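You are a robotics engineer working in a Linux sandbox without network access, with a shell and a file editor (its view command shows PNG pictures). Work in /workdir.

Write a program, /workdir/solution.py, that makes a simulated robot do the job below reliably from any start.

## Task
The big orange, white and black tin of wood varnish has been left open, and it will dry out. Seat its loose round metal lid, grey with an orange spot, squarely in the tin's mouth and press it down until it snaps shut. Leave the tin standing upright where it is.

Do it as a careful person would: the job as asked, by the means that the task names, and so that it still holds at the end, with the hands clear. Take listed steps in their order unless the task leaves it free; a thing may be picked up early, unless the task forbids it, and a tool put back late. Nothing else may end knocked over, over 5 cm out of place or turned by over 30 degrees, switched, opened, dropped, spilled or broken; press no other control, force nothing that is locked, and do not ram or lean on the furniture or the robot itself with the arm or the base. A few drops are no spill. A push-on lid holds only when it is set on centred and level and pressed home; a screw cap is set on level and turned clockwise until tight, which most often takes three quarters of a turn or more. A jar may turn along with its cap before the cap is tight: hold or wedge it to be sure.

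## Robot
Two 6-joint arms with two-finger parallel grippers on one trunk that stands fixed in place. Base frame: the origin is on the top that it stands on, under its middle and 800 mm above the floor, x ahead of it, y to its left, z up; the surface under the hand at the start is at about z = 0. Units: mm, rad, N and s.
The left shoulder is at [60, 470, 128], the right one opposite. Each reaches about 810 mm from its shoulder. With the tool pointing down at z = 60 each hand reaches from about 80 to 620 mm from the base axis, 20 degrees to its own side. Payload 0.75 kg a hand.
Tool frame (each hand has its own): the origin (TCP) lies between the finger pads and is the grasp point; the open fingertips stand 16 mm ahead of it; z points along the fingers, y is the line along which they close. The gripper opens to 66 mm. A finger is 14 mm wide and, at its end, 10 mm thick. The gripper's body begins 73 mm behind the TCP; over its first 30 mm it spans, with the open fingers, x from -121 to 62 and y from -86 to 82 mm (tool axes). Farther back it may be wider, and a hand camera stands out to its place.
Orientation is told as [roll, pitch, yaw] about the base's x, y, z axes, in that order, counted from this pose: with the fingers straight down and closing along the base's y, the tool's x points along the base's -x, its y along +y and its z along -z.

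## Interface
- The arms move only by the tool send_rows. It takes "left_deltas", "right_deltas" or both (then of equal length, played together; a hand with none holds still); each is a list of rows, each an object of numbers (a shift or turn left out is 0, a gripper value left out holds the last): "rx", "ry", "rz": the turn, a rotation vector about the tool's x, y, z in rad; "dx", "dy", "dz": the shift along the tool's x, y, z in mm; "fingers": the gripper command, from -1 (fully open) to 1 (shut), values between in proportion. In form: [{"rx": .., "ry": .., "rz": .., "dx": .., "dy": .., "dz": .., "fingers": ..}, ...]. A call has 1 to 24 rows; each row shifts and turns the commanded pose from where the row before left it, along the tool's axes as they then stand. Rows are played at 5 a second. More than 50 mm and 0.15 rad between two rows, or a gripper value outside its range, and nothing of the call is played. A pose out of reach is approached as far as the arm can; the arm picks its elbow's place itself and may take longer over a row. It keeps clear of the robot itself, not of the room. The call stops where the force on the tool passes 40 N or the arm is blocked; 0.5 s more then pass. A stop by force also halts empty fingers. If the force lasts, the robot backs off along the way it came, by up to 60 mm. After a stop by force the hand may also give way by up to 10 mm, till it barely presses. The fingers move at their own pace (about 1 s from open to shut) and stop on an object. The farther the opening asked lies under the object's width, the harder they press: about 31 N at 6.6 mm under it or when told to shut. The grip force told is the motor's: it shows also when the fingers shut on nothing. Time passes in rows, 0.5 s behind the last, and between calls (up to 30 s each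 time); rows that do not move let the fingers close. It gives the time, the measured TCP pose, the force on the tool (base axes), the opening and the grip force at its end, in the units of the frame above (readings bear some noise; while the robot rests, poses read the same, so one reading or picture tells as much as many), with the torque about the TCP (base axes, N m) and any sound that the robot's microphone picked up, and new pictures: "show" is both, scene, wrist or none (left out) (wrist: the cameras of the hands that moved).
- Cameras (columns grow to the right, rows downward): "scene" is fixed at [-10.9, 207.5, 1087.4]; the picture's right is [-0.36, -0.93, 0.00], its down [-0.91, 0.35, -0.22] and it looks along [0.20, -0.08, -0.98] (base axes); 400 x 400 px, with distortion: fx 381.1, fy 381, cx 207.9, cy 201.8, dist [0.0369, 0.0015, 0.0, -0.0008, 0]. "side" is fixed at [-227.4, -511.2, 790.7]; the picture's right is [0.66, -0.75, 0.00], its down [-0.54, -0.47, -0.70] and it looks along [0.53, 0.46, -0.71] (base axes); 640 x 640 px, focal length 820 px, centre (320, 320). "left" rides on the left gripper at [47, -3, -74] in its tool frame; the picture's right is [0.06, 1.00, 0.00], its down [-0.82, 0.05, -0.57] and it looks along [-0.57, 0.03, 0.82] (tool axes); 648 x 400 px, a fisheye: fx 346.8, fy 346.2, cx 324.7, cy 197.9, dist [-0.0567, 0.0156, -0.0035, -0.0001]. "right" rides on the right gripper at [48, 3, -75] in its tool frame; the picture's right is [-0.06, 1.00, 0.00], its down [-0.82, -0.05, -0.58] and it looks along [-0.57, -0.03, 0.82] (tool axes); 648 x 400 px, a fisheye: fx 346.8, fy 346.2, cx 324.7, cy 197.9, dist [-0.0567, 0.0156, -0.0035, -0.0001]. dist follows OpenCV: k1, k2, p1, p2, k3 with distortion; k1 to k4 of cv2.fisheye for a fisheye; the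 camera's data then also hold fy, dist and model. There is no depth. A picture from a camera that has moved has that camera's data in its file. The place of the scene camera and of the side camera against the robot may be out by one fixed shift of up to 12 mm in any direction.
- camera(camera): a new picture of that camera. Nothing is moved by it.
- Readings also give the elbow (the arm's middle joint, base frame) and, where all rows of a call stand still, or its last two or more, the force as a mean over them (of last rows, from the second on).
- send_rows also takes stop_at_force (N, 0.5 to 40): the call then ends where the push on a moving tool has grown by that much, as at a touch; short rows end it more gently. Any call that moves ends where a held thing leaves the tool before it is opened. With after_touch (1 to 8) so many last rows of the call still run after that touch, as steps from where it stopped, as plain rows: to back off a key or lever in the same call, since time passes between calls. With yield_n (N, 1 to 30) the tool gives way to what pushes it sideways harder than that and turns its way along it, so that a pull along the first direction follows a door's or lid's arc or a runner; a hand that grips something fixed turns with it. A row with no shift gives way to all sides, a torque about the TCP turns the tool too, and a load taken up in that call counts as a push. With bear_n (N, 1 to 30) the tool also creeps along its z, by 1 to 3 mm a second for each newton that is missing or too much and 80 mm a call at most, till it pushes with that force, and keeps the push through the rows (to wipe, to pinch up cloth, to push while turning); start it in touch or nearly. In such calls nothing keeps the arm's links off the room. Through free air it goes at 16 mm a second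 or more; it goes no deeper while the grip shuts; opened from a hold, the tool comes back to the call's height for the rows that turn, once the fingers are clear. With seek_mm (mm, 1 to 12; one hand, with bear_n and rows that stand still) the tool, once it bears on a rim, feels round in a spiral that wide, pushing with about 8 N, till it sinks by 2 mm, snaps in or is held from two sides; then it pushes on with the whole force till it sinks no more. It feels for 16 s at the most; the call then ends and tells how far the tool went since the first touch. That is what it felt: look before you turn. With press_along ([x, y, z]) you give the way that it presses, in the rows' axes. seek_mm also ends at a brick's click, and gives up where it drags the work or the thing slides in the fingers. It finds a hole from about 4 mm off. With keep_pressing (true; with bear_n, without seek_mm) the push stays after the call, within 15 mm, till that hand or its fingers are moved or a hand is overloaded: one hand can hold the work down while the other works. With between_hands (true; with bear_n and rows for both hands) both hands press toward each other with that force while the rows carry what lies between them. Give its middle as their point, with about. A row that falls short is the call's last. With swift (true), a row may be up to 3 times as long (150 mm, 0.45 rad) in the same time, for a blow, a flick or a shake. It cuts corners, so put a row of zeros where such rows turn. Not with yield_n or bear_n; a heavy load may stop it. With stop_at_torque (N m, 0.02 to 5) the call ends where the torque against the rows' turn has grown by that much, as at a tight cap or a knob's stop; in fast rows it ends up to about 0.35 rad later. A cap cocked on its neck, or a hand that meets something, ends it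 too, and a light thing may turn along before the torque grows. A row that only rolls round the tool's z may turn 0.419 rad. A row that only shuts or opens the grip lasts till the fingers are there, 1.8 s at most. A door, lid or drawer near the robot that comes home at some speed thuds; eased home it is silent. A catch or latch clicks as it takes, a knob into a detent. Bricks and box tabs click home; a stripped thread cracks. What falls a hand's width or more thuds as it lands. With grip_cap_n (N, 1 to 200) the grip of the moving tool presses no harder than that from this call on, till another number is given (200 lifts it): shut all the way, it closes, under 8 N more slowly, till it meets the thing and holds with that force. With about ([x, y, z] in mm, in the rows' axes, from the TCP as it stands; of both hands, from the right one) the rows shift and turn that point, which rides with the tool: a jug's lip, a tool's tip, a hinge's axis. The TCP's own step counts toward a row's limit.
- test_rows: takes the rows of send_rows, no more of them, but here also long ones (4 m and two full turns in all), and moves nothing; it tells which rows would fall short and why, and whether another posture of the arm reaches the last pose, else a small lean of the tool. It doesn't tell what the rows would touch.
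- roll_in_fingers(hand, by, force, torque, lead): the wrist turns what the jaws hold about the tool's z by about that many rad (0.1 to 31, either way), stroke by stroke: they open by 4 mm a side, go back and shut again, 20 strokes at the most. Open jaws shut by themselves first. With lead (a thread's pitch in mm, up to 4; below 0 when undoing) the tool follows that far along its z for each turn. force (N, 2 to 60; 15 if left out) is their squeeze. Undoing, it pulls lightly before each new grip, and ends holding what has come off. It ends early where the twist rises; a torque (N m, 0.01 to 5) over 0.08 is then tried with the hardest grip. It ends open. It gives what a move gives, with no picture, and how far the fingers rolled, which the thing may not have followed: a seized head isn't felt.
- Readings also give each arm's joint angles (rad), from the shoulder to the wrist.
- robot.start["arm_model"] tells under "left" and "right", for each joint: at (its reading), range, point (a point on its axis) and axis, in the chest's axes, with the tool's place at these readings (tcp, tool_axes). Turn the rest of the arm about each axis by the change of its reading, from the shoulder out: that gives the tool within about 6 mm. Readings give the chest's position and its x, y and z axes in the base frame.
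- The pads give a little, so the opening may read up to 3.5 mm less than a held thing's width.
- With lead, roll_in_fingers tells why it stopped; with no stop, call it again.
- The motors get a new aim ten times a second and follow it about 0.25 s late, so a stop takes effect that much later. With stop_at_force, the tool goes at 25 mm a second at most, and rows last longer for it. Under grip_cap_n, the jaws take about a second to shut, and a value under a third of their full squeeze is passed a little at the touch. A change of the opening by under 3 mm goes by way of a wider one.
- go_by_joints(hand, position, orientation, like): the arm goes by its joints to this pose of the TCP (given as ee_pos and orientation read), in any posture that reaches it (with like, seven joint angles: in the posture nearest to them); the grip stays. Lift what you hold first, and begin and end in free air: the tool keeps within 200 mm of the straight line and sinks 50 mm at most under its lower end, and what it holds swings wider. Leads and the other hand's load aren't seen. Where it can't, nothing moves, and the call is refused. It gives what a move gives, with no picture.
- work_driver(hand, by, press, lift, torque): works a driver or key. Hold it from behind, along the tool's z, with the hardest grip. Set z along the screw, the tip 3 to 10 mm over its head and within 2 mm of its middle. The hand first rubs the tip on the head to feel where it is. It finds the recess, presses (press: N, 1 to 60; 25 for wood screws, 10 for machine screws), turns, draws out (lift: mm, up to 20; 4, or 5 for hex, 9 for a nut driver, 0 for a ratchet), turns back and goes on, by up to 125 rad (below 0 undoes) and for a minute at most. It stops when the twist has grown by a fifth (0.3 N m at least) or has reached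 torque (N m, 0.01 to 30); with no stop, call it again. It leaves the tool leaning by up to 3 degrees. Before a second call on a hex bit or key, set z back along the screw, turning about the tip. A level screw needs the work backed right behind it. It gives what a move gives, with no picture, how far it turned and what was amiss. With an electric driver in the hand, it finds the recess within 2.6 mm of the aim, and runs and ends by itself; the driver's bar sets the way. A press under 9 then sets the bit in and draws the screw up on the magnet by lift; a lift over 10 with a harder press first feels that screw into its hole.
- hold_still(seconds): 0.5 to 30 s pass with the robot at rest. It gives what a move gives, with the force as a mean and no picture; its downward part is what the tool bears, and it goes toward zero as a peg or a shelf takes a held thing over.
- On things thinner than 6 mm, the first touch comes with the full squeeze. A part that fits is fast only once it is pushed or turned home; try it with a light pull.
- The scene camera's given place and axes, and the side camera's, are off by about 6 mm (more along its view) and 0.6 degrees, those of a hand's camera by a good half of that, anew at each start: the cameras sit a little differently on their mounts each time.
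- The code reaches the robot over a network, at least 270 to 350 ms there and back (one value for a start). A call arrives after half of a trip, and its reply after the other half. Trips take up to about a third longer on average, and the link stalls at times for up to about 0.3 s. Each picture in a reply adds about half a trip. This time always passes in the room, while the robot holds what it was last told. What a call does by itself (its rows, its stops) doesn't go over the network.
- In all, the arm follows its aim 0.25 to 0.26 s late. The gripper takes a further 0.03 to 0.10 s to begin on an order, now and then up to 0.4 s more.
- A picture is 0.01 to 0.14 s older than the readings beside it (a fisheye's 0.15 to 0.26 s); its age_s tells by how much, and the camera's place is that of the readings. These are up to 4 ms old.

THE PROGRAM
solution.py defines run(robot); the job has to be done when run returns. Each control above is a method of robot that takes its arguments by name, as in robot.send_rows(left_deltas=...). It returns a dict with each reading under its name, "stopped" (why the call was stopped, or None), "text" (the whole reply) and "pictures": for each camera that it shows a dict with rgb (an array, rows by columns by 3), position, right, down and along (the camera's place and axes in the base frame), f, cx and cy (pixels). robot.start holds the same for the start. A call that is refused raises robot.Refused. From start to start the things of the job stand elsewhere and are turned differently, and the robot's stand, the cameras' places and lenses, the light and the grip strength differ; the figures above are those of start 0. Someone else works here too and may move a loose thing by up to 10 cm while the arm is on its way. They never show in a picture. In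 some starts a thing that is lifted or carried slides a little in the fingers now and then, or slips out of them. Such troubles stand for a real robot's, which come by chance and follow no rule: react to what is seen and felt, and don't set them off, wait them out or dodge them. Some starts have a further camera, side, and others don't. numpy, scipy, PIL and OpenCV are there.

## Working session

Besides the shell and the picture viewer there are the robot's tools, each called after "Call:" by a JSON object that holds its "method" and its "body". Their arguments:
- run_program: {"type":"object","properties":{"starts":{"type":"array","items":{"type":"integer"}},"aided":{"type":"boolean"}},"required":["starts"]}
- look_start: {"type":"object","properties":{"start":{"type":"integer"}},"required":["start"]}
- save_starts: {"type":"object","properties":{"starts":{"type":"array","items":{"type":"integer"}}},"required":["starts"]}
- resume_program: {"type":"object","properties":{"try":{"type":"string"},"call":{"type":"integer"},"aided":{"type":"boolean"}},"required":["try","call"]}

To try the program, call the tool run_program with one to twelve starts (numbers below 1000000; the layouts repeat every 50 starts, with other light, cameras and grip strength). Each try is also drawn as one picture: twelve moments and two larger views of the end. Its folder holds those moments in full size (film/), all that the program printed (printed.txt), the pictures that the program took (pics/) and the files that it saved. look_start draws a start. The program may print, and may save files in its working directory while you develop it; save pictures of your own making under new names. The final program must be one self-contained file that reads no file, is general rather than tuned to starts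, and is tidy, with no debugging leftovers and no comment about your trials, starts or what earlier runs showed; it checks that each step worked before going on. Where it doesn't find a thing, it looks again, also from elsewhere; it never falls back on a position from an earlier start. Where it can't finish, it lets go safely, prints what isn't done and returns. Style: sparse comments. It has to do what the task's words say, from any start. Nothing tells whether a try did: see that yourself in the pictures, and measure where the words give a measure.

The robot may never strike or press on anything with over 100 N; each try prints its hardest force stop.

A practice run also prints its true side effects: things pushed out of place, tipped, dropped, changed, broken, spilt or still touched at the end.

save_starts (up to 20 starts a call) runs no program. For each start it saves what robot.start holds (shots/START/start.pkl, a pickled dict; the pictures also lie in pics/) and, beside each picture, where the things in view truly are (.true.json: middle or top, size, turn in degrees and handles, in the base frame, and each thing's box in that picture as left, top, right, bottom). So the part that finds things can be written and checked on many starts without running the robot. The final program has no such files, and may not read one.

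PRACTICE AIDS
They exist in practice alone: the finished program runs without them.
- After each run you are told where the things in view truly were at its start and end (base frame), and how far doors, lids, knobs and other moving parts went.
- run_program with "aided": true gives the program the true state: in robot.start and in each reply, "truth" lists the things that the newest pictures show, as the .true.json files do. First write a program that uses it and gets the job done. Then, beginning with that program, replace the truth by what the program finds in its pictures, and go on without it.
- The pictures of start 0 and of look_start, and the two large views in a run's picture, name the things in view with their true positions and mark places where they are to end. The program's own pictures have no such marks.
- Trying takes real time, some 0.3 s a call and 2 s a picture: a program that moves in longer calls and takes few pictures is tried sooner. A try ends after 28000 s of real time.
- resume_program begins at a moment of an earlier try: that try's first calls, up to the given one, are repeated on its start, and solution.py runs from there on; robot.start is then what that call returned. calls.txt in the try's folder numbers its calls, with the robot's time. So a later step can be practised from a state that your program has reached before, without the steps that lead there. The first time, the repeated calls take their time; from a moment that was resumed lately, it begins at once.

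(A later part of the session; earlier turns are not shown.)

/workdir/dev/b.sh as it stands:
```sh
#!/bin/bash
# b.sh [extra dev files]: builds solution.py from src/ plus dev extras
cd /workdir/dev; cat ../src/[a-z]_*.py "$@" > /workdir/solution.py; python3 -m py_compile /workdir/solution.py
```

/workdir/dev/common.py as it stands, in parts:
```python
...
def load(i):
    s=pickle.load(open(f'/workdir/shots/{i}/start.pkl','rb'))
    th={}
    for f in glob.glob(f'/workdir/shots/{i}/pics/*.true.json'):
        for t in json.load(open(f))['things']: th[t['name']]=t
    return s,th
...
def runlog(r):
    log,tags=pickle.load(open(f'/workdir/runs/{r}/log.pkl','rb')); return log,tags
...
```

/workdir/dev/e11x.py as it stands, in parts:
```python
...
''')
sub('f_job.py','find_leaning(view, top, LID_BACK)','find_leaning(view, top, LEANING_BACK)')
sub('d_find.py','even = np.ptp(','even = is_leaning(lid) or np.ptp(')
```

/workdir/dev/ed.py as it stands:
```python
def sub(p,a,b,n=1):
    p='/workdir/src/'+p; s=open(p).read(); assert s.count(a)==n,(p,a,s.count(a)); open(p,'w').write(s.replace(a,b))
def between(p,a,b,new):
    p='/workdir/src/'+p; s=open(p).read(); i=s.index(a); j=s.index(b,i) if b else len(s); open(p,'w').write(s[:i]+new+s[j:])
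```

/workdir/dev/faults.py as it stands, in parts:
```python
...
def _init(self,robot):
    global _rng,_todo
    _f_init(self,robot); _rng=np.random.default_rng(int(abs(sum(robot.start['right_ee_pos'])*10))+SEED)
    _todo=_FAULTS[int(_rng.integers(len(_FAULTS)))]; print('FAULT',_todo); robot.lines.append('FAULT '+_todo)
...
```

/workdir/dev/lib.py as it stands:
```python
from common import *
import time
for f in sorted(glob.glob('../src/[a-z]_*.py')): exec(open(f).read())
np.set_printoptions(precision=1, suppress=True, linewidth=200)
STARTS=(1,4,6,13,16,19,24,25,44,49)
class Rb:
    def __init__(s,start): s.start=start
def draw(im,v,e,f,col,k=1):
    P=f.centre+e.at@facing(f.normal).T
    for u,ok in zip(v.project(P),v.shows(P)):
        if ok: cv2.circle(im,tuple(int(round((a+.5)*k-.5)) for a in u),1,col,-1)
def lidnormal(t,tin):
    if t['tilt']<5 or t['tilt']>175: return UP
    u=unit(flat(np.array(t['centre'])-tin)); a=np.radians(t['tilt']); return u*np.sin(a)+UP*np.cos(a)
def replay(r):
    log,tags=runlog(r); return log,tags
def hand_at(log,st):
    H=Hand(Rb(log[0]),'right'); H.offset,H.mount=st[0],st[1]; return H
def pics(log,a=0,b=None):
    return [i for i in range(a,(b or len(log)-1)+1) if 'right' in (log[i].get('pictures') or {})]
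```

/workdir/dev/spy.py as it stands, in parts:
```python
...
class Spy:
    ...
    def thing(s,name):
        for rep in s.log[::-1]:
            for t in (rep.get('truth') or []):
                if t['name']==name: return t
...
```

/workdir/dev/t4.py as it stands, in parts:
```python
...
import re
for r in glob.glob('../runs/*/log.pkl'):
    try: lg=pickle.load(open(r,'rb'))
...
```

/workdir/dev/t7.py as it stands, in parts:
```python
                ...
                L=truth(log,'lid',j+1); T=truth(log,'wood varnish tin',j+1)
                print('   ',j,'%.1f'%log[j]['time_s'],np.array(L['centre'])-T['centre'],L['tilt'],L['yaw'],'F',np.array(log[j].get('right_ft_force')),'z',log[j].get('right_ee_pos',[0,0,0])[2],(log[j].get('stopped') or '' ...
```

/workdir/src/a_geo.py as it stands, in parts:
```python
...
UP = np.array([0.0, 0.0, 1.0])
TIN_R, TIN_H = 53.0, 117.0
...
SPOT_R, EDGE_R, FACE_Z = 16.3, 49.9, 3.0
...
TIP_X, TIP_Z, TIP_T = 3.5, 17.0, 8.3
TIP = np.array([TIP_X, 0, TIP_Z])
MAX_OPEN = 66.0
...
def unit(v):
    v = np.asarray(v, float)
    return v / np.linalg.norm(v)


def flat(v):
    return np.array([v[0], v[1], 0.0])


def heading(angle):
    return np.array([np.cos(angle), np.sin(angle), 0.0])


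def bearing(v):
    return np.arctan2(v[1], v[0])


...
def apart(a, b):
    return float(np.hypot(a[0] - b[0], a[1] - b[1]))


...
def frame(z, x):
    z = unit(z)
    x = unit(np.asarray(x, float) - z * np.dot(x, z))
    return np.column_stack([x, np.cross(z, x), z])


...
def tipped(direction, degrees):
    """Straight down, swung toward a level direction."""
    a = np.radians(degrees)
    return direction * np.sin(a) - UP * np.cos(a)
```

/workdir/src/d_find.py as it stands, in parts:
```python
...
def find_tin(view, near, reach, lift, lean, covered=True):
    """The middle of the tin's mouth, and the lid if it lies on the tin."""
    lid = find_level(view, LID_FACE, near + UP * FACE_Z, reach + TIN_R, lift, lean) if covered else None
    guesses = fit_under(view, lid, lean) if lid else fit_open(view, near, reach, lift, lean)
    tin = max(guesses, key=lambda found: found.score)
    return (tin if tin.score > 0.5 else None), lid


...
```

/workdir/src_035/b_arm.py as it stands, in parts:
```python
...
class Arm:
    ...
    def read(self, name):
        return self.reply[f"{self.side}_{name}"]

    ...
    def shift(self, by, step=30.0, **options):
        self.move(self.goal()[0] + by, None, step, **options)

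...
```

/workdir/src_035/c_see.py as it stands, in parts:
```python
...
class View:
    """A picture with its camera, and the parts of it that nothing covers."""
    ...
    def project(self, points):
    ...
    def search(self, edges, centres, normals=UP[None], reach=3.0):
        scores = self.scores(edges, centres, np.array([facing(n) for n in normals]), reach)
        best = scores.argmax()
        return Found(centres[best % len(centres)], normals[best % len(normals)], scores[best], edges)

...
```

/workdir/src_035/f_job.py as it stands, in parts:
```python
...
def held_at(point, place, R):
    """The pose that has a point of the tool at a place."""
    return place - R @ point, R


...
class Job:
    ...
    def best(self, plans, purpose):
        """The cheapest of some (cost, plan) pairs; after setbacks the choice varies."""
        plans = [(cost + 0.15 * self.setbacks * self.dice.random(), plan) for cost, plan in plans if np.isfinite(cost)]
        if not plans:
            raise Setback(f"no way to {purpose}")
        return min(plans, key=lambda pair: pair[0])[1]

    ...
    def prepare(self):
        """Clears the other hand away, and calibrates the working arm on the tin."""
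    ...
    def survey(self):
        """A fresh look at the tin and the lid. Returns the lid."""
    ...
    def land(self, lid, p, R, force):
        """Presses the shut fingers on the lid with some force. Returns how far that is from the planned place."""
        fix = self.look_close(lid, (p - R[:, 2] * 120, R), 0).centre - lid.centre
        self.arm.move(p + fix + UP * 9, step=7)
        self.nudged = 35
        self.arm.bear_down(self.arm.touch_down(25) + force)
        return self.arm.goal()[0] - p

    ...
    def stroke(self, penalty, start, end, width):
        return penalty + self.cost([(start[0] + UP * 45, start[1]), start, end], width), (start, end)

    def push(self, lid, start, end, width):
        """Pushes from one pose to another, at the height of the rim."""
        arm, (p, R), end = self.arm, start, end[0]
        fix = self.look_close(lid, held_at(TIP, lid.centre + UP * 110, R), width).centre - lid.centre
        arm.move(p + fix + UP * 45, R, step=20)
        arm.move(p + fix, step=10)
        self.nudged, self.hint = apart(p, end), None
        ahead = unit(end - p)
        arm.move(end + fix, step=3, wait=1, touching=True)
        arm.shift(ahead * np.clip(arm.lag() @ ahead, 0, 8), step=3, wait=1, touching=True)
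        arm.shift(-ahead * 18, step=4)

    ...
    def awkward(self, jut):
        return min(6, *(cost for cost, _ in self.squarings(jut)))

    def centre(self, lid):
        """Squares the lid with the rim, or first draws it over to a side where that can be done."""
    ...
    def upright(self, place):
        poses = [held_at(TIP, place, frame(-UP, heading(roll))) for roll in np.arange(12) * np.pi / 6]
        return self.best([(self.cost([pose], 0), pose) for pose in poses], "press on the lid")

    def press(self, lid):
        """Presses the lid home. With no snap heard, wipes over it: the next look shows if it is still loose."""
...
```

Call:
{"method": "run_program", "body": {"starts": [20844,20739], "aided": true}}

```text
start 20844: the program ran to its end; ended at 114 s after 42 calls; force stops 0; side effects: none; picture: runs/036_start20844/film.png
truly, at the start (base frame, mm): wood varnish tin middle [198.0, -147.0, 59.0], turned -131.0 degrees; model table middle [310.0, 325.0, 51.0], turned 172.0 degrees; plywood offcut middle [410.0, 495.0, 5.0], turned -145.0 degrees; plywood offcut middle [385.0, 550.0, 5.0], turned 160.0 degrees; paint mixing cup middle [260.0, 435.0, 23.0], turned 180.0 degrees; model stool middle [480.0, 290.0, 38.0], turned -168.0 degrees; beeswax block middle [275.0, 540.0, 11.0], turned -85.0 degrees; battery charger middle [520.0, 550.0, 14.0], turned -90.0 degrees; lid middle [200.0, -155.0, 119.0], turned 180.0 degrees; sanding block middle [425.0, 660.0, 15.0], turned -176.0 degrees; sponge middle [275.0, 655.0, 16.0]; battery charger plug middle [628.0, 665.0, 78.0], turned -90.0 degrees; battery charger cord middle [574.0, 642.0, 11.0]; small wooden chair middle [627.0, -531.0, 165.0], turned 174.0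 degrees; charging lead middle [603.0, 310.0, 2.0]; blue art brush middle [430.0, 205.0, 5.0], turned -3.0 degrees
truly, at the end (base frame, mm): wood varnish tin middle [196.0, -149.0, 59.0], turned -133.0 degrees; model table middle [310.0, 325.0, 51.0], turned 172.0 degrees; paint mixing cup middle [260.0, 435.0, 23.0], turned 180.0 degrees; beeswax block middle [275.0, 540.0, 11.0], turned -85.0 degrees; plywood offcut middle [410.0, 495.0, 5.0], turned -145.0 degrees; plywood offcut middle [385.0, 550.0, 5.0], turned 160.0 degrees; model stool middle [480.0, 290.0, 38.0], turned -168.0 degrees; sponge middle [275.0, 655.0, 16.0]; small wooden chair middle [627.0, -531.0, 165.0], turned 174.0 degrees; rinsing glass middle [265.0, 205.0, 46.0], turned 180.0 degrees; lid middle [196.0, -149.0, 119.0], turned 177.0 degrees; battery charger middle [520.0, 550.0, 14.0], turned -90.0 degrees; sanding block middle [425.0, 660.0, 15.0], turned -176.0 degrees; turntable plate middle [623.0, -541.0, 72.0], turned to 0.0 degrees (shut 0.0, open 90.0); blue art brush middle [430.0, 205.0, 5.0], turned -3.0 degrees; red art brush middle [425.0, 165.0, 5.0], turned 3.0 degrees
truly, parts that move: teach arm fore link turns from 0 (shut) to 100 (open) degrees: 0 at the start, 0 to 0 on the way, 0 at the end; turntable plate turns from 0 (shut) to 90 (open) degrees: 0 at the start, 0 to 0 on the way, 0 at the end; teach arm upper link turns from 0 (shut) to 60 (open) degrees: -0 at the start, -0 to -0 on the way, -0 at the end; teach arm hand turns from 0 (shut) to 110 (open) degrees: 0 at the start, 0 to 0 on the way, 0 at the end; teach arm swivel turns from 0 (shut) to -45 (open) degrees: -0 at the start, -0 to -0 on the way, -0 at the end
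The lid is shut.
cent pres put_

start 20739: the program ran to its end; ended at 210 s after 87 calls; force stops 0; side effects: none; picture: runs/036_start20739/film.png
truly, at the start (base frame, mm): wood varnish tin middle [74.0, -250.0, 59.0], turned -56.0 degrees; sanding block middle [425.0, 510.0, 15.0], turned -176.0 degrees; plywood offcut middle [385.0, 400.0, 5.0], turned 160.0 degrees; sponge middle [275.0, 505.0, 16.0]; battery charger plug middle [628.0, 515.0, 78.0], turned -90.0 degrees; battery charger middle [520.0, 400.0, 14.0], turned -90.0 degrees; plywood offcut middle [410.0, 345.0, 5.0], turned -145.0 degrees; beeswax block middle [275.0, 390.0, 11.0], turned -85.0 degrees; battery charger cord middle [574.0, 492.0, 11.0]; paint mixing cup middle [260.0, 285.0, 23.0], turned -180.0 degrees; lid middle [200.0, -305.0, 2.0], turned 180.0 degrees; model table middle [310.0, 175.0, 51.0], turned 172.0 degrees; teach arm fore link middle [554.0, -267.0, 90.0], turned to 0.0 degrees (shut 0.0, open 100.0); teach arm upper link middle [563.0, -242.0, 127.0], turned to -0.0 degrees (shut 0.0, open 60.0); small wooden chair middle [627.0, -681.0, 165.0], turned 174.0 degrees; teach arm hand middle [549.0, -251.0, 38.0], turned to 0.0 degrees (shut 0.0, open 110.0)
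truly, at the end (base frame, mm): wood varnish tin middle [71.0, -247.0, 59.0], turned -53.0 degrees; sponge middle [275.0, 505.0, 16.0]; beeswax block middle [275.0, 390.0, 11.0], turned -85.0 degrees; plywood offcut middle [385.0, 400.0, 5.0], turned 160.0 degrees; sanding block middle [425.0, 510.0, 15.0], turned -176.0 degrees; paint mixing cup middle [260.0, 285.0, 23.0], turned -180.0 degrees; plywood offcut middle [410.0, 345.0, 5.0], turned -145.0 degrees; model table middle [310.0, 175.0, 51.0], turned 172.0 degrees; battery charger middle [520.0, 400.0, 14.0], turned -90.0 degrees; lid middle [71.0, -247.0, 119.0], turned 180.0 degrees; teach arm upper link middle [563.0, -242.0, 127.0], turned to -0.0 degrees (shut 0.0, open 60.0); teach arm fore link middle [554.0, -267.0, 90.0], turned to 0.0 degrees (shut 0.0, open 100.0); battery charger plug middle [628.0, 515.0, 78.0], turned -90.0 degrees; battery charger cord middle [574.0, 492.0, 11.0]; small wooden chair middle [627.0, -681.0, 165.0], turned 174.0 degrees; teach arm hand middle [549.0, -251.0, 38.0], turned to 0.0 degrees (shut 0.0, open 110.0)
truly, parts that move: teach arm fore link turns from 0 (shut) to 100 (open) degrees: 0 at the start, 0 to 0 on the way, 0 at the end; teach arm upper link turns from 0 (shut) to 60 (open) degrees: -0 at the start, -0 to -0 on the way, -0 at the end; teach arm hand turns from 0 (shut) to 110 (open) degrees: 0 at the start, 0 to 0 on the way, 0 at the end; teach arm swivel turns from 0 (shut) to -45 (open) degrees: -0 at the start, -0 to -0 on the way, -0 at the end
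The lid is shut.
drag rais lay cent pres put_
```

```bash
cd /workdir; cat runs/036_start20844/stages.txt; echo; cat runs/036_start20739/stages.txt; echo; paste <(cut -d' ' -f1-3 runs/035_start20844/calls.txt) <(cut -d' ' -f1-3 runs/036_start20844/calls.txt) | tail -32; cd dev; python3 tr.py 036_start20844 centre; python3 tr.py 036_start20844 press; python3 tr.py 036_start20844 put_back
```

```text
prepare 9 off [ 0.  -0.1 -1.   0.4  1.1 -0.2]
survey 10 F [  1.3  -8.2 120. ] t0 home [-0.2  0.6] | [  2.  -8. 119.] t0
look_close 12 fix [ 2.8 -2.1  1.4] 0.92
centre 17 
survey 19 F [  0.5  -0.2 120. ] t0 home [3. 8.] | [  1.  -1. 119.] t0
look_close 20 fix [ 0.7 -0.6  1.6] 0.92
HEARD 25 snap
press 31 
survey 33 F [ -0.5   0.3 120. ] t0 home [3.2 8.8] | [  0.   0. 119.] t0
look_close 34 fix [ 0.4 -0.7  1.7] 0.92
put_back 39 
survey 41 F [ -0.4   0.1 120. ] t0 home [-0.5 -0.9] | [  0.   0. 119.] t0

prepare 8 off [-0.  -0.7 -0.1  4.1  0.1 -1.9]
survey 10 F [126.1 -54.5   3. ] t0 home [-0.1  2.2] | [126. -55.   2.] t0
look_close 12 fix [1.3 3.8 0.2] 0.89
drag 23 
survey 25 F [106.2 -43.3   3. ] t0 home [-0.6  2.3] | [106. -43.   2.] t0
look_close 27 fix [ 1.7  4.4 -0.2] 0.80
raise_flat 44 open 2.7
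lay 53 
survey 55 F [ 24.8 -15.7 120. ] t0 home [-20.9   6. ] | [ 24. -16. 119.] t0
look_close 56 fix [-1.   0.8 -0.7] 0.92
centre 61 
survey 63 F [ -0.1  -0.2 120. ] t0 home [-28.   10.6] | [  1.  -1. 119.] t0
look_close 64 fix [ 0.2 -0.7  0.1] 0.92
HEARD 71 snap
press 75 
survey 77 F [ -0.2   0.2 120. ] t0 home [-28.   10.2] | [  0.   0. 119.] t0
look_close 78 fix [-0.7  0.3  0.8] 0.92
put_back 83 
survey 85 F [  0.    0.4 120. ] t1 home [-3.5  0.8] | [  0.   0. 119.] t0

11 50.0 s	11 50.5 s
12 52.3 s	12 52.8 s
13 54.1 s	13 55.0 s
14 57.0 s	14 56.9 s
15 58.4 s	15 59.7 s
16 60.2 s	16 60.9 s
17 61.7 s	17 62.8 s
18 65.2 s	18 64.3 s
19 68.5 s	19 67.8 s
20 72.8 s	20 70.9 s
21 73.8 s	21 75.2 s
22 74.8 s	22 76.3 s
23 75.8 s	23 77.3 s
24 76.8 s	24 78.3 s
25 77.8 s	25 79.4 s
26 78.9 s	26 80.4 s
27 80.0 s	27 81.4 s
28 81.0 s	28 82.5 s
29 82.4 s	29 83.5 s
30 84.5 s	30 84.9 s
31 85.5 s	31 87.0 s
32 88.2 s	32 88.1 s
33 91.5 s	33 90.7 s
34 93.8 s	34 93.8 s
35 95.6 s	35 96.0 s
36 98.7 s	36 97.8 s
37 99.9 s	37 100.7 s
38 101.7 s	38 101.9 s
39 103.2 s	39 103.8 s
40 105.7 s	40 105.2 s
41 112.3 s	41 107.7 s
	42 114.3 s
right u [-0.2  1.   0. ] tin [ 198. -147.   59.] mine [ 197.2 -142.3  117. ]
11 50.5 tip [-10.6   2.  231.6] z [1.8 0.4] x [-0.9  0.5] op 66.0 f 0 F [-8.4  5.5 -5.3] | L [ -8.2   0.  119. ] 0 T [ 0.  0. 59.] 0
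12 52.8 tip [ -8.4   0.8 228.1] z [-0.4  0.3] x [-1.   0.1] op 66.0 f 0 F [-7.5  4.8 -5.5] | L [ -8.2   0.  119. ] 0 T [ 0.  0. 59.] 0
13 55.0 tip [-71.9   2.9 152.1] z [ 0.1 -0.1] x [-1.   0.1] op 66.0 f 0 F [10.1 -9.3  3.8] | L [ -8.2   0.  119. ] 0 T [ 0.  0. 59.] 0
14 56.9 tip [-73.5   3.6 101.9] z [-0.1 -0.1] x [-1.   0.1] op 66.0 f 0 F [ 0.6 -2.4  7. ] | L [ -8.2   0.  119. ] 0 T [ 0.  0. 59.] 0
15 59.7 tip [-47.6   2.6 106.8] z [-0.7  0.4] x [-1.   0.1] op 66.0 f 0 F [-13.6   9.5  -4. ] | L [  3.6  -1.9 119. ] 0 T [ 4.9 -1.2 59. ] 0
16 60.9 tip [-45.3   1.8 107.2] z [-0.7  0.3] x [-1.   0.1] op 66.0 f 0 F [-14.8   9.7  -3.3] | L [  6.3  -3.6 119. ] 0 T [ 7.5 -2.9 59. ] 0
17 62.8 tip [-61.4   2.3 106.8] z [ 0.2 -0.3] x [-1.   0.1] op 66.0 f 0 F [10.8 -9.8  2.6] | L [  6.3  -3.6 119. ] 0 T [ 7.5 -2.9 59. ] 0
right u [1. 0. 0.] tin [ 199. -139.   59.] mine [ 200.4 -135.   117. ]
20 70.9 tip [  0.    0.9 240.5] z [-0.   0.5] x [ 0.9 -0.5] op 0.0 f 23 F [ 6.1 16.2  8.4] | L [  1.  -1. 119.] 0 T [ 0.  0. 59.] 0
21 75.2 tip [  1.2  -0.8 129.6] z [-0.2 -0.2] x [ 0.9 -0.5] op 0.0 f 24 F [0.6 2.8 7.5] | L [  1.  -1. 119.] 0 T [ 0.  0. 59.] 0
22 76.3 tip [  1.2  -0.5 127.5] z [-0.2 -0.2] x [ 0.9 -0.5] op 0.0 f 24 F [1.3 2.7 6.2] | L [  1.  -1. 119.] 0 T [ 0.  0. 59.] 0
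23 77.3 tip [  0.9  -1.2 125.6] z [-0.3 -0.2] x [ 0.9 -0.5] op 0.0 f 24 F [-0.2  3.2  6.4] | L [  1.  -1. 119.] 0 T [ 0.  0. 59.] 0
24 78.3 tip [  1.4  -1.1 124.9] z [-0.2 -0.2] x [ 0.9 -0.5] op 0.0 f 24 F [0.3 3.3 9.6] | L [  1.  -1. 119.] 0 T [ 0.  0. 59.] 0
25 79.4 tip [  1.5  -1.1 124.7] z [-0.2 -0.2] x [ 0.9 -0.5] op 0.0 f 24 F [ 1.5  5.6 17.7] | L [  1.  -1. 119.] 0 T [ 0.  0. 59.] 0
26 80.4 tip [  1.5  -1.  124.7] z [-0.2 -0.1] x [ 0.9 -0.5] op 0.0 f 24 F [ 0.1  5.1 20.5] | L [  1.  -1. 119.] 0 T [ 0.  0. 59.] 0
27 81.4 tip [  1.4  -0.9 124.7] z [-0.1  0.2] x [ 0.9 -0.5] op 0.0 f 24 F [ 0.6  3.5 22.1] | L [  1.  -1. 119.] 0 T [ 0.  0. 59.] 0
28 82.5 tip [  1.5  -0.9 124.7] z [0.1 0.6] x [ 0.9 -0.5] op 0.0 f 23 F [ 0.6  4.8 22.8] | L [  1.  -1. 119.] 0 T [ 0.  0. 59.] 0
29 83.5 tip [  1.6  -0.7 124.7] z [0.1 0.7] x [ 0.9 -0.5] op 0.0 f 23 F [-0.3  2.4 26.3] | L [  1.  -1. 119.] 0 T [ 0.  0. 59.] 0
30 84.9 tip [  1.6  -0.6 124.7] z [0.1 0.8] x [ 0.9 -0.5] op 0.0 f 23 F [-0.9  0.1 24.6] | L [  1.  -1. 119.] 0 T [ 0.  0. 59.] 0
31 87.0 tip [  2.4  -1.2 152.8] z [-0.   0.2] x [ 0.9 -0.5] op 0.0 f 23 F [-1.  -1.2 -9.2] | L [  0.   0. 119.] 0 T [ 0.  0. 59.] 0
right u [-0.3 -1.   0. ] tin [ 199. -139.   59.] mine [ 200.7 -134.2  117. ]
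34 93.8 tip [ -2.4  -0.2 228. ] z [-0.  -0.1] x [0.1 1. ] op 0.0 f 26 F [10.  -2.1 -4.4] | L [  0.   0. 119.] 0 T [ 0.  0. 59.] 0
35 96.0 tip [-74.9   3.  147.7] z [ 0.2 -0. ] x [0.1 1. ] op 0.0 f 26 F [16.9 -0.3 -4.4] | L [  0.   0. 119.] 0 T [ 0.  0. 59.] 0
36 97.8 tip [-74.4   4.1 105.3] z [-0.  0.] x [0.1 1. ] op 0.0 f 26 F [-3.7  0.1  6. ] | L [  0.   0. 119.] 0 T [ 0.  0. 59.] 0
37 100.7 tip [-50.5   5.8 106.2] z [-0.4 -0.1] x [0.1 1. ] op 0.0 f 26 F [-20.7   2.    1.5] | L [  8.5  -0.6 119. ] 0 T [ 8.5 -0.6 59. ] 0
38 101.9 tip [-49.1   5.3 106.5] z [-0.5 -0.1] x [0.1 1. ] op 0.0 f 26 F [-21.    1.8   2.8] | L [ 10.4  -0.  119. ] 0 T [10.4 -0.  59. ] 0
39 103.8 tip [-64.3   6.2 104.4] z [ 0.3 -0.2] x [0.1 1. ] op 0.0 f 26 F [16.8 -0.6 -3.5] | L [ 10.4  -0.  119. ] 0 T [10.4 -0.  59. ] 0
```

```bash
cd /workdir/dev && cat > pm.py <<'EOF'
from lib import *
import json,sys
from PIL import Image
# pm.py run: lid-tin offsets measured in the hand pictures of a clean run
def pic(f):
    d=json.load(open(f[:-4]+'.json')); d['rgb']=np.array(Image.open(f).convert('RGB'))
    return {k:np.array(v) if isinstance(v,list) else v for k,v in d.items()}
if __name__=='__main__':
    r=sys.argv[1]; near=np.array([float(sys.argv[2]),float(sys.argv[3]),TIN_H]); tiles=[]
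    for f in sorted(glob.glob('../runs/%s/pics/*_[rl]*.png'%r))[-int(sys.argv[4]):]:
        p=pic(f); v=View(p); tin,lid=find_tin(v,near,50,24,0.08)
        print(f[-13:],lid and tin and ((lid.centre-tin.centre)[:2],round(tin.score,2)))
        if lid:
            c=v.project(lid.centre[None])[0].astype(int); im=np.pad(p['rgb'],((120,120),(120,120),(0,0)))[c[1]:c[1]+240,c[0]:c[0]+240]
            tiles.append(cv2.resize(im,None,fx=1.6,fy=1.6,interpolation=cv2.INTER_CUBIC))
    cv2.imwrite('../v.png',np.hstack(tiles)[...,::-1])
EOF
rm -f ../v.png; python3 pm.py 035_start20844 198 -145 5
```

```text
025_right.png (array([ 1.8, -1.4]), np.float64(0.83))
026_right.png (array([ 1.4, -1.1]), np.float64(0.88))
043_right.png (array([ 1.6, -1.7]), np.float64(0.87))
044_right.png (array([ 1.5, -1.4]), np.float64(0.78))
053_right.png (array([ 1.7, -1.9]), np.float64(0.82))
```

View /workdir/v.png

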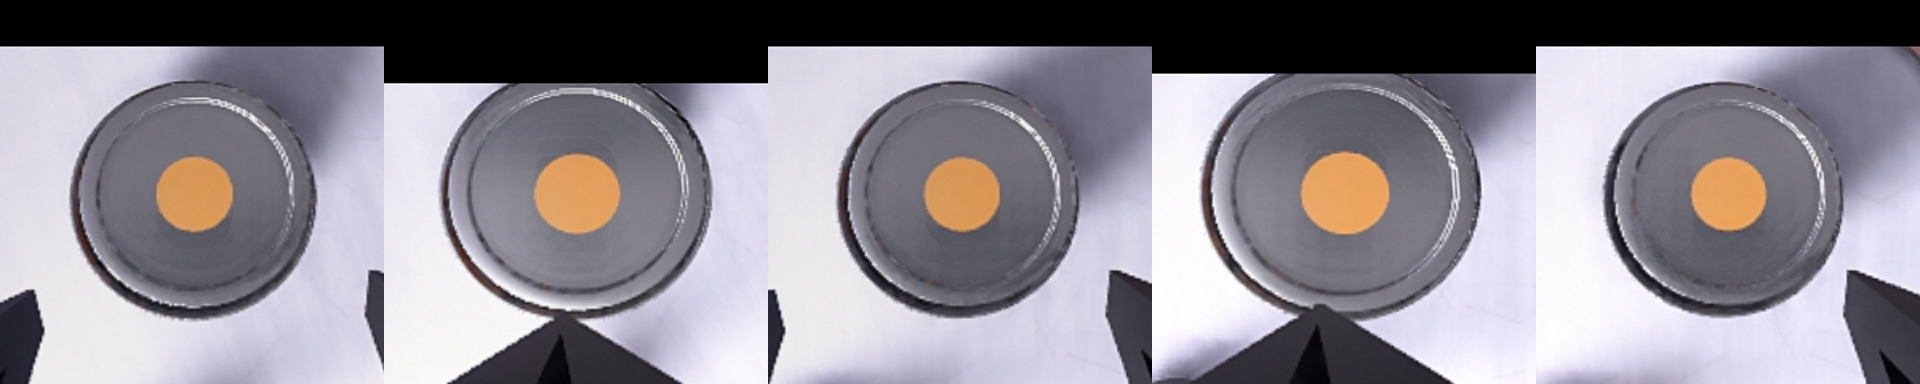

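```bash
cd /workdir && python3 - <<'EOF'
import glob,re,numpy as np
rows=[]
for f in sorted(glob.glob('runs/0[23]*/stages.txt')):
    r=f.split('/')[1]
    if int(r[:3])<27: continue
    L=open(f).read().splitlines(); seq=[];pend=False
    for l in L:
        w=l.split()
        if w[0]=='HEARD' and 'snap' in l: pend=True
        elif w[0] in('centre','press','put_back','lay'):
            seq.append(w[0][:2]+('!' if pend else '')); pend=False
        elif w[0]=='survey':
            m=re.search(r'F \[\s*(\S+)\s+(\S+)\s+120',l)
            if m: seq.append('%.1f'%np.hypot(float(m[1]),float(m[2])))
    s=' '.join(seq); rows.append((r,s))
odd=[x for x in rows if 'ce!' in x[1] or 'pu!' in x[1] or 'la!' in x[1] or x[1].count('!')!=1]
print(len(rows),len(odd))
for r,s in odd: print(r[:3],r[9:],s[s.find('ce'):])
print('pressed:',' '.join('%s>%s'%m for r,s in rows for m in re.findall(r'(\S+) pr! (\S+)',s)))
EOF
```

```text
90 24
027 101 ce! 1.3 pr 1.2 pu 1.1
027 106 ce! 0.3 pr 0.3 pu 0.3
027 110 ce! 0.9 pr 0.9 pu 0.7
027 121 a
027 139 a
028 109 
028 111 
029 111 ce! 0.8 pr 0.8 pu 0.9 pu 0.8 pu 0.9
029 134 ce! 0.2 pr 0.3 pu 0.5
029 138 ce! 1.2 pr 1.3 pu 1.3
029 140 ce! 0.5 pr 0.5 pu 0.6
029 145 ce 33.2 ce 33.3 ce 33.4 ce 33.2 ce 33.2 ce 33.2 ce
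030 146 ce! 1.0 pr 0.9 pu 1.2
030 148 ce! 0.5 pr 0.5 pu 0.4
030 154 ce! 0.9 pr 0.9 pu 1.0
030 161 ce! 0.8 pr 0.9 pu 1.0
031 72 ce! 0.9 pr 0.9
031 87 ce! 0.4 pr 0.3 pu 0.7
032 1302 ce! 0.2 pr 0.2 pu 0.5
032 4757 ce! 0.1 pr 0.2 pu 0.4
033 11 ce! 0.7 pr 0.9 pu 0.7
033 12 ce! 0.3 pr 0.3 pu 0.2
033 26 a
033 46 ce! 0.6 pr 0.6 pu 0.7
pressed: 0.3>0.3 0.4>0.2 0.6>0.6 0.4>0.2 0.1>0.5 1.4>0.4 0.5>0.6 0.1>0.3 0.6>0.3 0.9>0.5 0.7>0.5 0.4>0.6 0.6>0.3 0.7>0.8 0.4>0.4 0.3>0.3 0.4>0.3 0.5>0.5 1.2>0.4 0.5>0.4 0.2>0.6 0.5>0.5 0.4>0.4 0.4>0.3 0.7>0.2 0.7>0.5 0.6>0.5 0.6>0.3 0.1>0.5 0.8>0.4 0.1>0.4 0.1>0.3 1.1>0.6 0.6>0.3 0.7>0.4 0.4>0.4 0.9>0.3 0.4>0.4 0.0>0.6 0.4>0.4 0.2>0.6 0.9>0.5 0.5>0.3 0.7>0.3 0.6>0.2 0.6>0.4 0.9>0.3 0.6>0.2 0.4>0.2 0.6>0.5 0.6>0.2 0.7>0.4 0.8>0.4 0.2>0.4 0.5>0.5 0.8>0.7 0.5>0.3 0.5>0.4 0.9>0.5 0.1>0.8 0.6>0.4 0.6>0.5 0.9>0.4 0.9>0.5 0.2>0.3 0.5>0.6
```

```bash
cd /workdir/dev && python3 - <<'EOF'
from lib import *
log,tags=runlog('036_start20844')
print([t for t in log[-2].get('truth') or [] if t['name']=='lid'] or [t for t in log[30]['truth'] if t['name']=='lid'])
print(log[25]['text'][-400:]); print([k for k in log[25] if 'left' not in k and 'right' not in k])
EOF
python3 cs.py 031 033 034 036 | cut -c1-100
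```

```text
[{'name': 'lid', 'centre': [196.0, -149.0, 119.0], 'size': [105.0, 105.0, 4.0], 'yaw': 177.0, 'tilt': 0, 'foot_top_z': [118.0, 121.0]}]
_ft_force: [1.5, 5.6, 17.7]
right_torque: [-0.45, 0.17, -0.01]
right_opening: 0.0
right_finger_force: 23.6
right_joint angles: [1.178, 0.056, 0.0, 1.813, -0.005, 1.274, -1.436]
right_elbow: [89.7, -395.9, 425.7]
right joints allow a turn about the tool's z of: [4.363, -1.571]
chest position: [0.0, 0.1, 128.0]
chest axes: [[1.0, 0.0, 0.0001], [0.0, 1.0, -0.0001], [-0.0001, 0.0001, 1.0]]
heard: snap
['stopped', 'text', 'time_s', 'chest position', 'chest axes', 'heard', 'truth', 'pictures']
031 60 r      x.u -1.0 z 108.4 dz +7.6 off0 26 after 0.0 end 0.0 tin  6 Fz -4
031 63 r      x.u -1.0 z 108.1 dz +10.4 off0 30 after 1.0 end 0.0 tin  7 Fz -3
031 64 r      x.u -1.0 z 109.7 dz +10.0 off0 28 after 1.0 end 0.0 tin  4 Fz -2
031 70 r      x.u -1.0 z 111.2 dz +11.4 off0 25 after 1.0 end 0.0 tin  6 Fz -8
031 72 r SNAP x.u +1.0 z 108.6 dz +7.1 off0 28 after 0.0 end 0.0 tin  1 Fz -0
031 75 r      x.u -1.0 z 109.7 dz +7.9 off0 31 after 0.0 end 0.0 tin  4 Fz -1
031 79 r      x.u -1.0 z 106.4 dz +5.4 off0 28 after 1.0 end 0.0 tin  7 Fz -4
031 87 r SNAP x.u -1.0 z 104.4 dz +4.9 off0 25 after 1.0 end 1.0 tin  9 Fz -4
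031 93 r      x.u -1.0 z 105.4 dz +7.7 off0 24 after 1.4 end 0.0 tin  8 Fz -3
031 94 r      x.u -1.0 z 108.7 dz +5.9 off0  8 after 1.0 end 0.0 tin  6 Fz -4
031 95 r      x.u -1.0 z 106.1 dz +10.9 off0 43 after 1.0 end 0.0 tin  6 Fz -3
031 99 r      x.u -1.0 z 107.1 dz +10.1 off0 45 after 1.4 end 0.0 tin  7 Fz +1
033 1 r      x.u -1.0 z 105.9 dz +8.7 off0 33 after 0.0 end 0.0 tin  4 Fz -5
033 10 r      x.u -1.0 z 107.5 dz +6.2 off0 24 after 0.0 end 0.0 tin  8 Fz -4
033 11 r SNAP x.u -1.0 z 105.5 dz +9.5 off0 34 after 1.0 end 1.4 tin  9 Fz -3
033 12 r SNAP x.u -1.0 z 107.6 dz +9.2 off0 30 after 0.0 end 1.4 tin 10 Fz -10
033 14 r      x.u -1.0 z 110.4 dz +10.2 off0 19 after 1.0 end 0.0 tin  2 Fz -1
033 16 r      x.u -1.0 z 105.1 dz +7.7 off0 35 after 0.0 end 0.0 tin  6 Fz -3
033 3 r      x.u -1.0 z 106.4 dz +11.0 off0 32 after 1.0 end 0.0 tin  8 Fz -4
033 35 l      x.u +1.0 z 104.4 dz +7.4 off0 31 after 2.2 end 0.0 tin  1 Fz +1
033 35 l      x.u -1.0 z 104.6 dz +2.5 off0  2 after 0.0 end 0.0 tin  8 Fz -1
033 37 r      x.u -1.0 z 105.5 dz +5.9 off0 24 after 0.0 end 0.0 tin  7 Fz -2
033 4 r      x.u -1.0 z 104.5 dz +6.1 off0 14 after 0.0 end 0.0 tin  6 Fz -2
033 46 r SNAP x.u -1.0 z 108.8 dz +11.5 off0 36 after 1.0 end 1.0 tin  8 Fz -6
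034 101 r      x.u -1.0 z 107.6 dz +6.8 off0 28 after 7.0 end 0.0 tin  0 Fz -1
034 101 r      x.u +1.0 z 106.6 dz +6.5 off0 19 after 1.4 end 0.0 tin  1 Fz -4
034 105 l      x.u -1.0 z 107.4 dz +16.4 off0 33 after 0.0 end 0.0 tin  8 Fz +2
034 113 r      x.u -1.0 z 107.2 dz +9.8 off0 36 after 1.4 end 0.0 tin  8 Fz -4
034 114 r      x.u -1.0 z 108.4 dz +9.3 off0 25 after 1.4 end 0.0 tin 10 Fz -2
034 120 r      x.u -1.0 z 108.8 dz +11.2 off0 33 after 2.0 end 0.0 tin  6 Fz -3
034 129 r      x.u -1.0 z 103.0 dz +4.7 off0 30 after 1.4 end 0.0 tin  4 Fz -0
036 20739 r      x.u -1.0 z 105.9 dz +11.1 off0 29 after 1.4 end 0.0 tin  9 Fz -4
036 20844 r      x.u -1.0 z 106.8 dz +4.8 off0  8 after 1.4 end 0.0 tin  8 Fz -4
```

```bash
cd /workdir/dev && python3 - <<'EOF'
from lib import *
import pickle
for f in sorted(glob.glob('../runs/*/log.pkl')):
    r=f.split('/')[2]
    try: log=pickle.load(open(f,'rb'))
    except Exception: continue
    if isinstance(log,tuple): log=log[0]
    def off(rep):
        th={x['name']:x for x in rep.get('truth') or []}
        if 'lid' in th and 'wood varnish tin' in th: return np.subtract(th['lid']['centre'],th['wood varnish tin']['centre'])[:2]
    for i,rep in enumerate(log):
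        if isinstance(rep,dict) and 'snap' in str(rep.get('heard')):
            o=[off(log[k]) for k in range(i-1,min(i+11,len(log)))]
            if o[1] is None or max(np.hypot(*o[1]),np.hypot(*(o[2] if len(o)>2 and o[2] is not None else o[1])))<1.9: continue
            print(r,i,' '.join('%d,%d(%d)'%(*a,log[k].get('right_ft_force',[0,0,0])[2]) if a is not None else '-' for a,k in zip(o,range(i-1,99999))))
EOF
```

```text
018_start44 22 2,-2(12) 2,-1(18) 0,-1(21) 0,-1(21) 0,0(-9) 0,0(-8) 0,0(5) 0,0(-11)
020_start14 50 2,-1(11) 2,-1(33) 0,0(-6) 0,0(-6) 0,0(-6) 0,0(-9) 0,0(-7)
020_start4 62 2,0(14) 2,0(32) 0,0(-9) 0,0(-8) 0,0(-8) 0,0(6) 0,0(4) 0,0(6) 0,0(-2) 0,0(1) 0,0(-9) 0,0(-8)
021_start12 82 2,-4(-1) 2,-4(-9) 2,-4(-4) 2,-4(-7) 2,-4(3) 2,-4(6) 2,-4(-3) 1,-4(2) 1,-4(-9) 1,-4(-8) 1,-4(-5) 1,-4(3)
021_start22 28 4,2(0) 3,2(-6) 3,2(-7) 3,2(-5) 3,2(5) 3,2(5) 3,2(5) 3,2(6) 3,2(6) 3,2(11) 3,2(19) 3,2(34)
023_start35 97 -1,-2(0) -1,-2(1) -1,-2(0) -1,-2(0) -1,-2(0) -1,-2(0) -1,-2(0) -1,-1(1) 0,0(0) 0,0(0) 0,0(0) 0,0(0)
027_start130 76 0,-2(0) 0,-2(0) 0,-2(0) 0,-2(0) 0,-2(0) 0,-2(0) 0,-2(1) 0,-2(0) 0,0(0) 0,0(0) 0,0(0) 0,0(1)
029_start132 75 1,-2(0) 1,-2(0) 1,-2(1) 1,-2(0) 1,-2(0) 1,-3(1) 1,-3(0) 1,-2(0) 0,0(0) 0,0(0) 0,0(0) 0,0(0)
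029_start138 79 23,-10(6) 1,-1(-1) 1,-2(0) 1,-2(0) 1,-2(-7) 1,-2(-7) 1,-2(-5) 1,-2(5) 1,-2(3) 1,-2(6) 1,-2(6) 1,-2(15)
030_start146 78 32,-17(7) 2,0(-2) 1,0(-1) 1,0(-1) 1,0(-8) 1,0(-8) 1,0(-6) 1,0(7) 1,0(7) 1,0(6) 1,0(11) 1,0(18)
```

```bash
cd /workdir/dev
cat > e1.py <<'EOF'
from ed import *
sub('f_job.py','held_at(TIP, lid.centre + UP * 110, R), width)','held_at(TIP, lid.centre - R[:, 2] * 110, R), width)')
EOF
python3 e1.py; cat > xa.py <<'EOF'


LEAN=[12]
def squarings(self, jut):
    meet, clear = np.sqrt(TIN_R ** 2 - (MAX_OPEN / 2) ** 2), np.hypot(*jut[:2]) + 14
    for swerve, (flip, lead, extra) in itertools.product((0, -0.3, 0.3, -0.6, 0.6), ((1, -2.0, 0), (-1, 9.0, 9))):
        out = heading(bearing(jut) + swerve)
        p, R = held_at([lead, 0, TIP_Z], self.tin + out * meet - UP * 11, frame(tipped(-out, LEAN[0]+extra), flip * out))
        start, end = p + (out - UP / 6) * clear, p - (out - UP / 6) * 4
        yield self.stroke(4 * abs(swerve) + PREF[0] * (flip < 0), (start, R), (end, R), MAX_OPEN)
PREF=[0.7]
Job.squarings=squarings
def do(self):
    rng=np.random.default_rng(int(abs(self.robot.start['right_ee_pos'][0])*10+self.robot.start['right_ft_force'][0]*10+50))
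    self.prepare(); arm=self.arm; b=self.robot
    def tru():
        T,L=b.thing('wood varnish tin'),b.thing('lid'); return np.subtract(L['centre'],T['centre'])[:2]
    lid=self.survey()
    for k in range(4):
        if apart(lid.centre,self.tin)<7:
            way=min((heading(a)*18 for a in np.arange(12)*np.pi/6),key=self.awkward)
            self.land(lid,*self.upright(self.tin-way/2+UP*FACE_Z),-3)
            arm.shift(way,step=5,touching=True); arm.shift(UP*35,step=6)
            lid=self.survey()
            if 'snap' in arm.heard: print('X dragsnap',tru()); break
        LEAN[0]=rng.choice([6,10,14,18]) if k<3 else rng.choice([22,26,30,34]); PREF[0]=rng.choice([0.7,0.7,-1])
        jut=flat(lid.centre-self.tin); t0=self.tin
        if self.awkward(jut)>=6: print('X awkward'); self.centre(lid); lid=self.survey(); continue
        start,end=self.best(self.squarings(jut),'x'); u=unit(flat(start[0]-end[0]))
        self.push(lid,start,end,MAX_OPEN); lid=self.survey(); d=lid.centre-self.tin
        print('X lean %d flip %+d jut %.0f res %.1f %.1f tin %.0f %s'%(LEAN[0],np.sign(start[1][:,0]@u),np.linalg.norm(jut),d@u,d@np.cross(UP,u),apart(t0,self.tin),arm.heard),tru())
        if 'snap' in arm.heard: break
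    before=tru(); was=arm.heard; arm.heard=''
    self.press(lid); lid=self.survey(); print('X press',was,before,'>',arm.heard,tru())
Job.do=do
EOF
./b.sh spy.py xa.py
```

```text
(no output)
```

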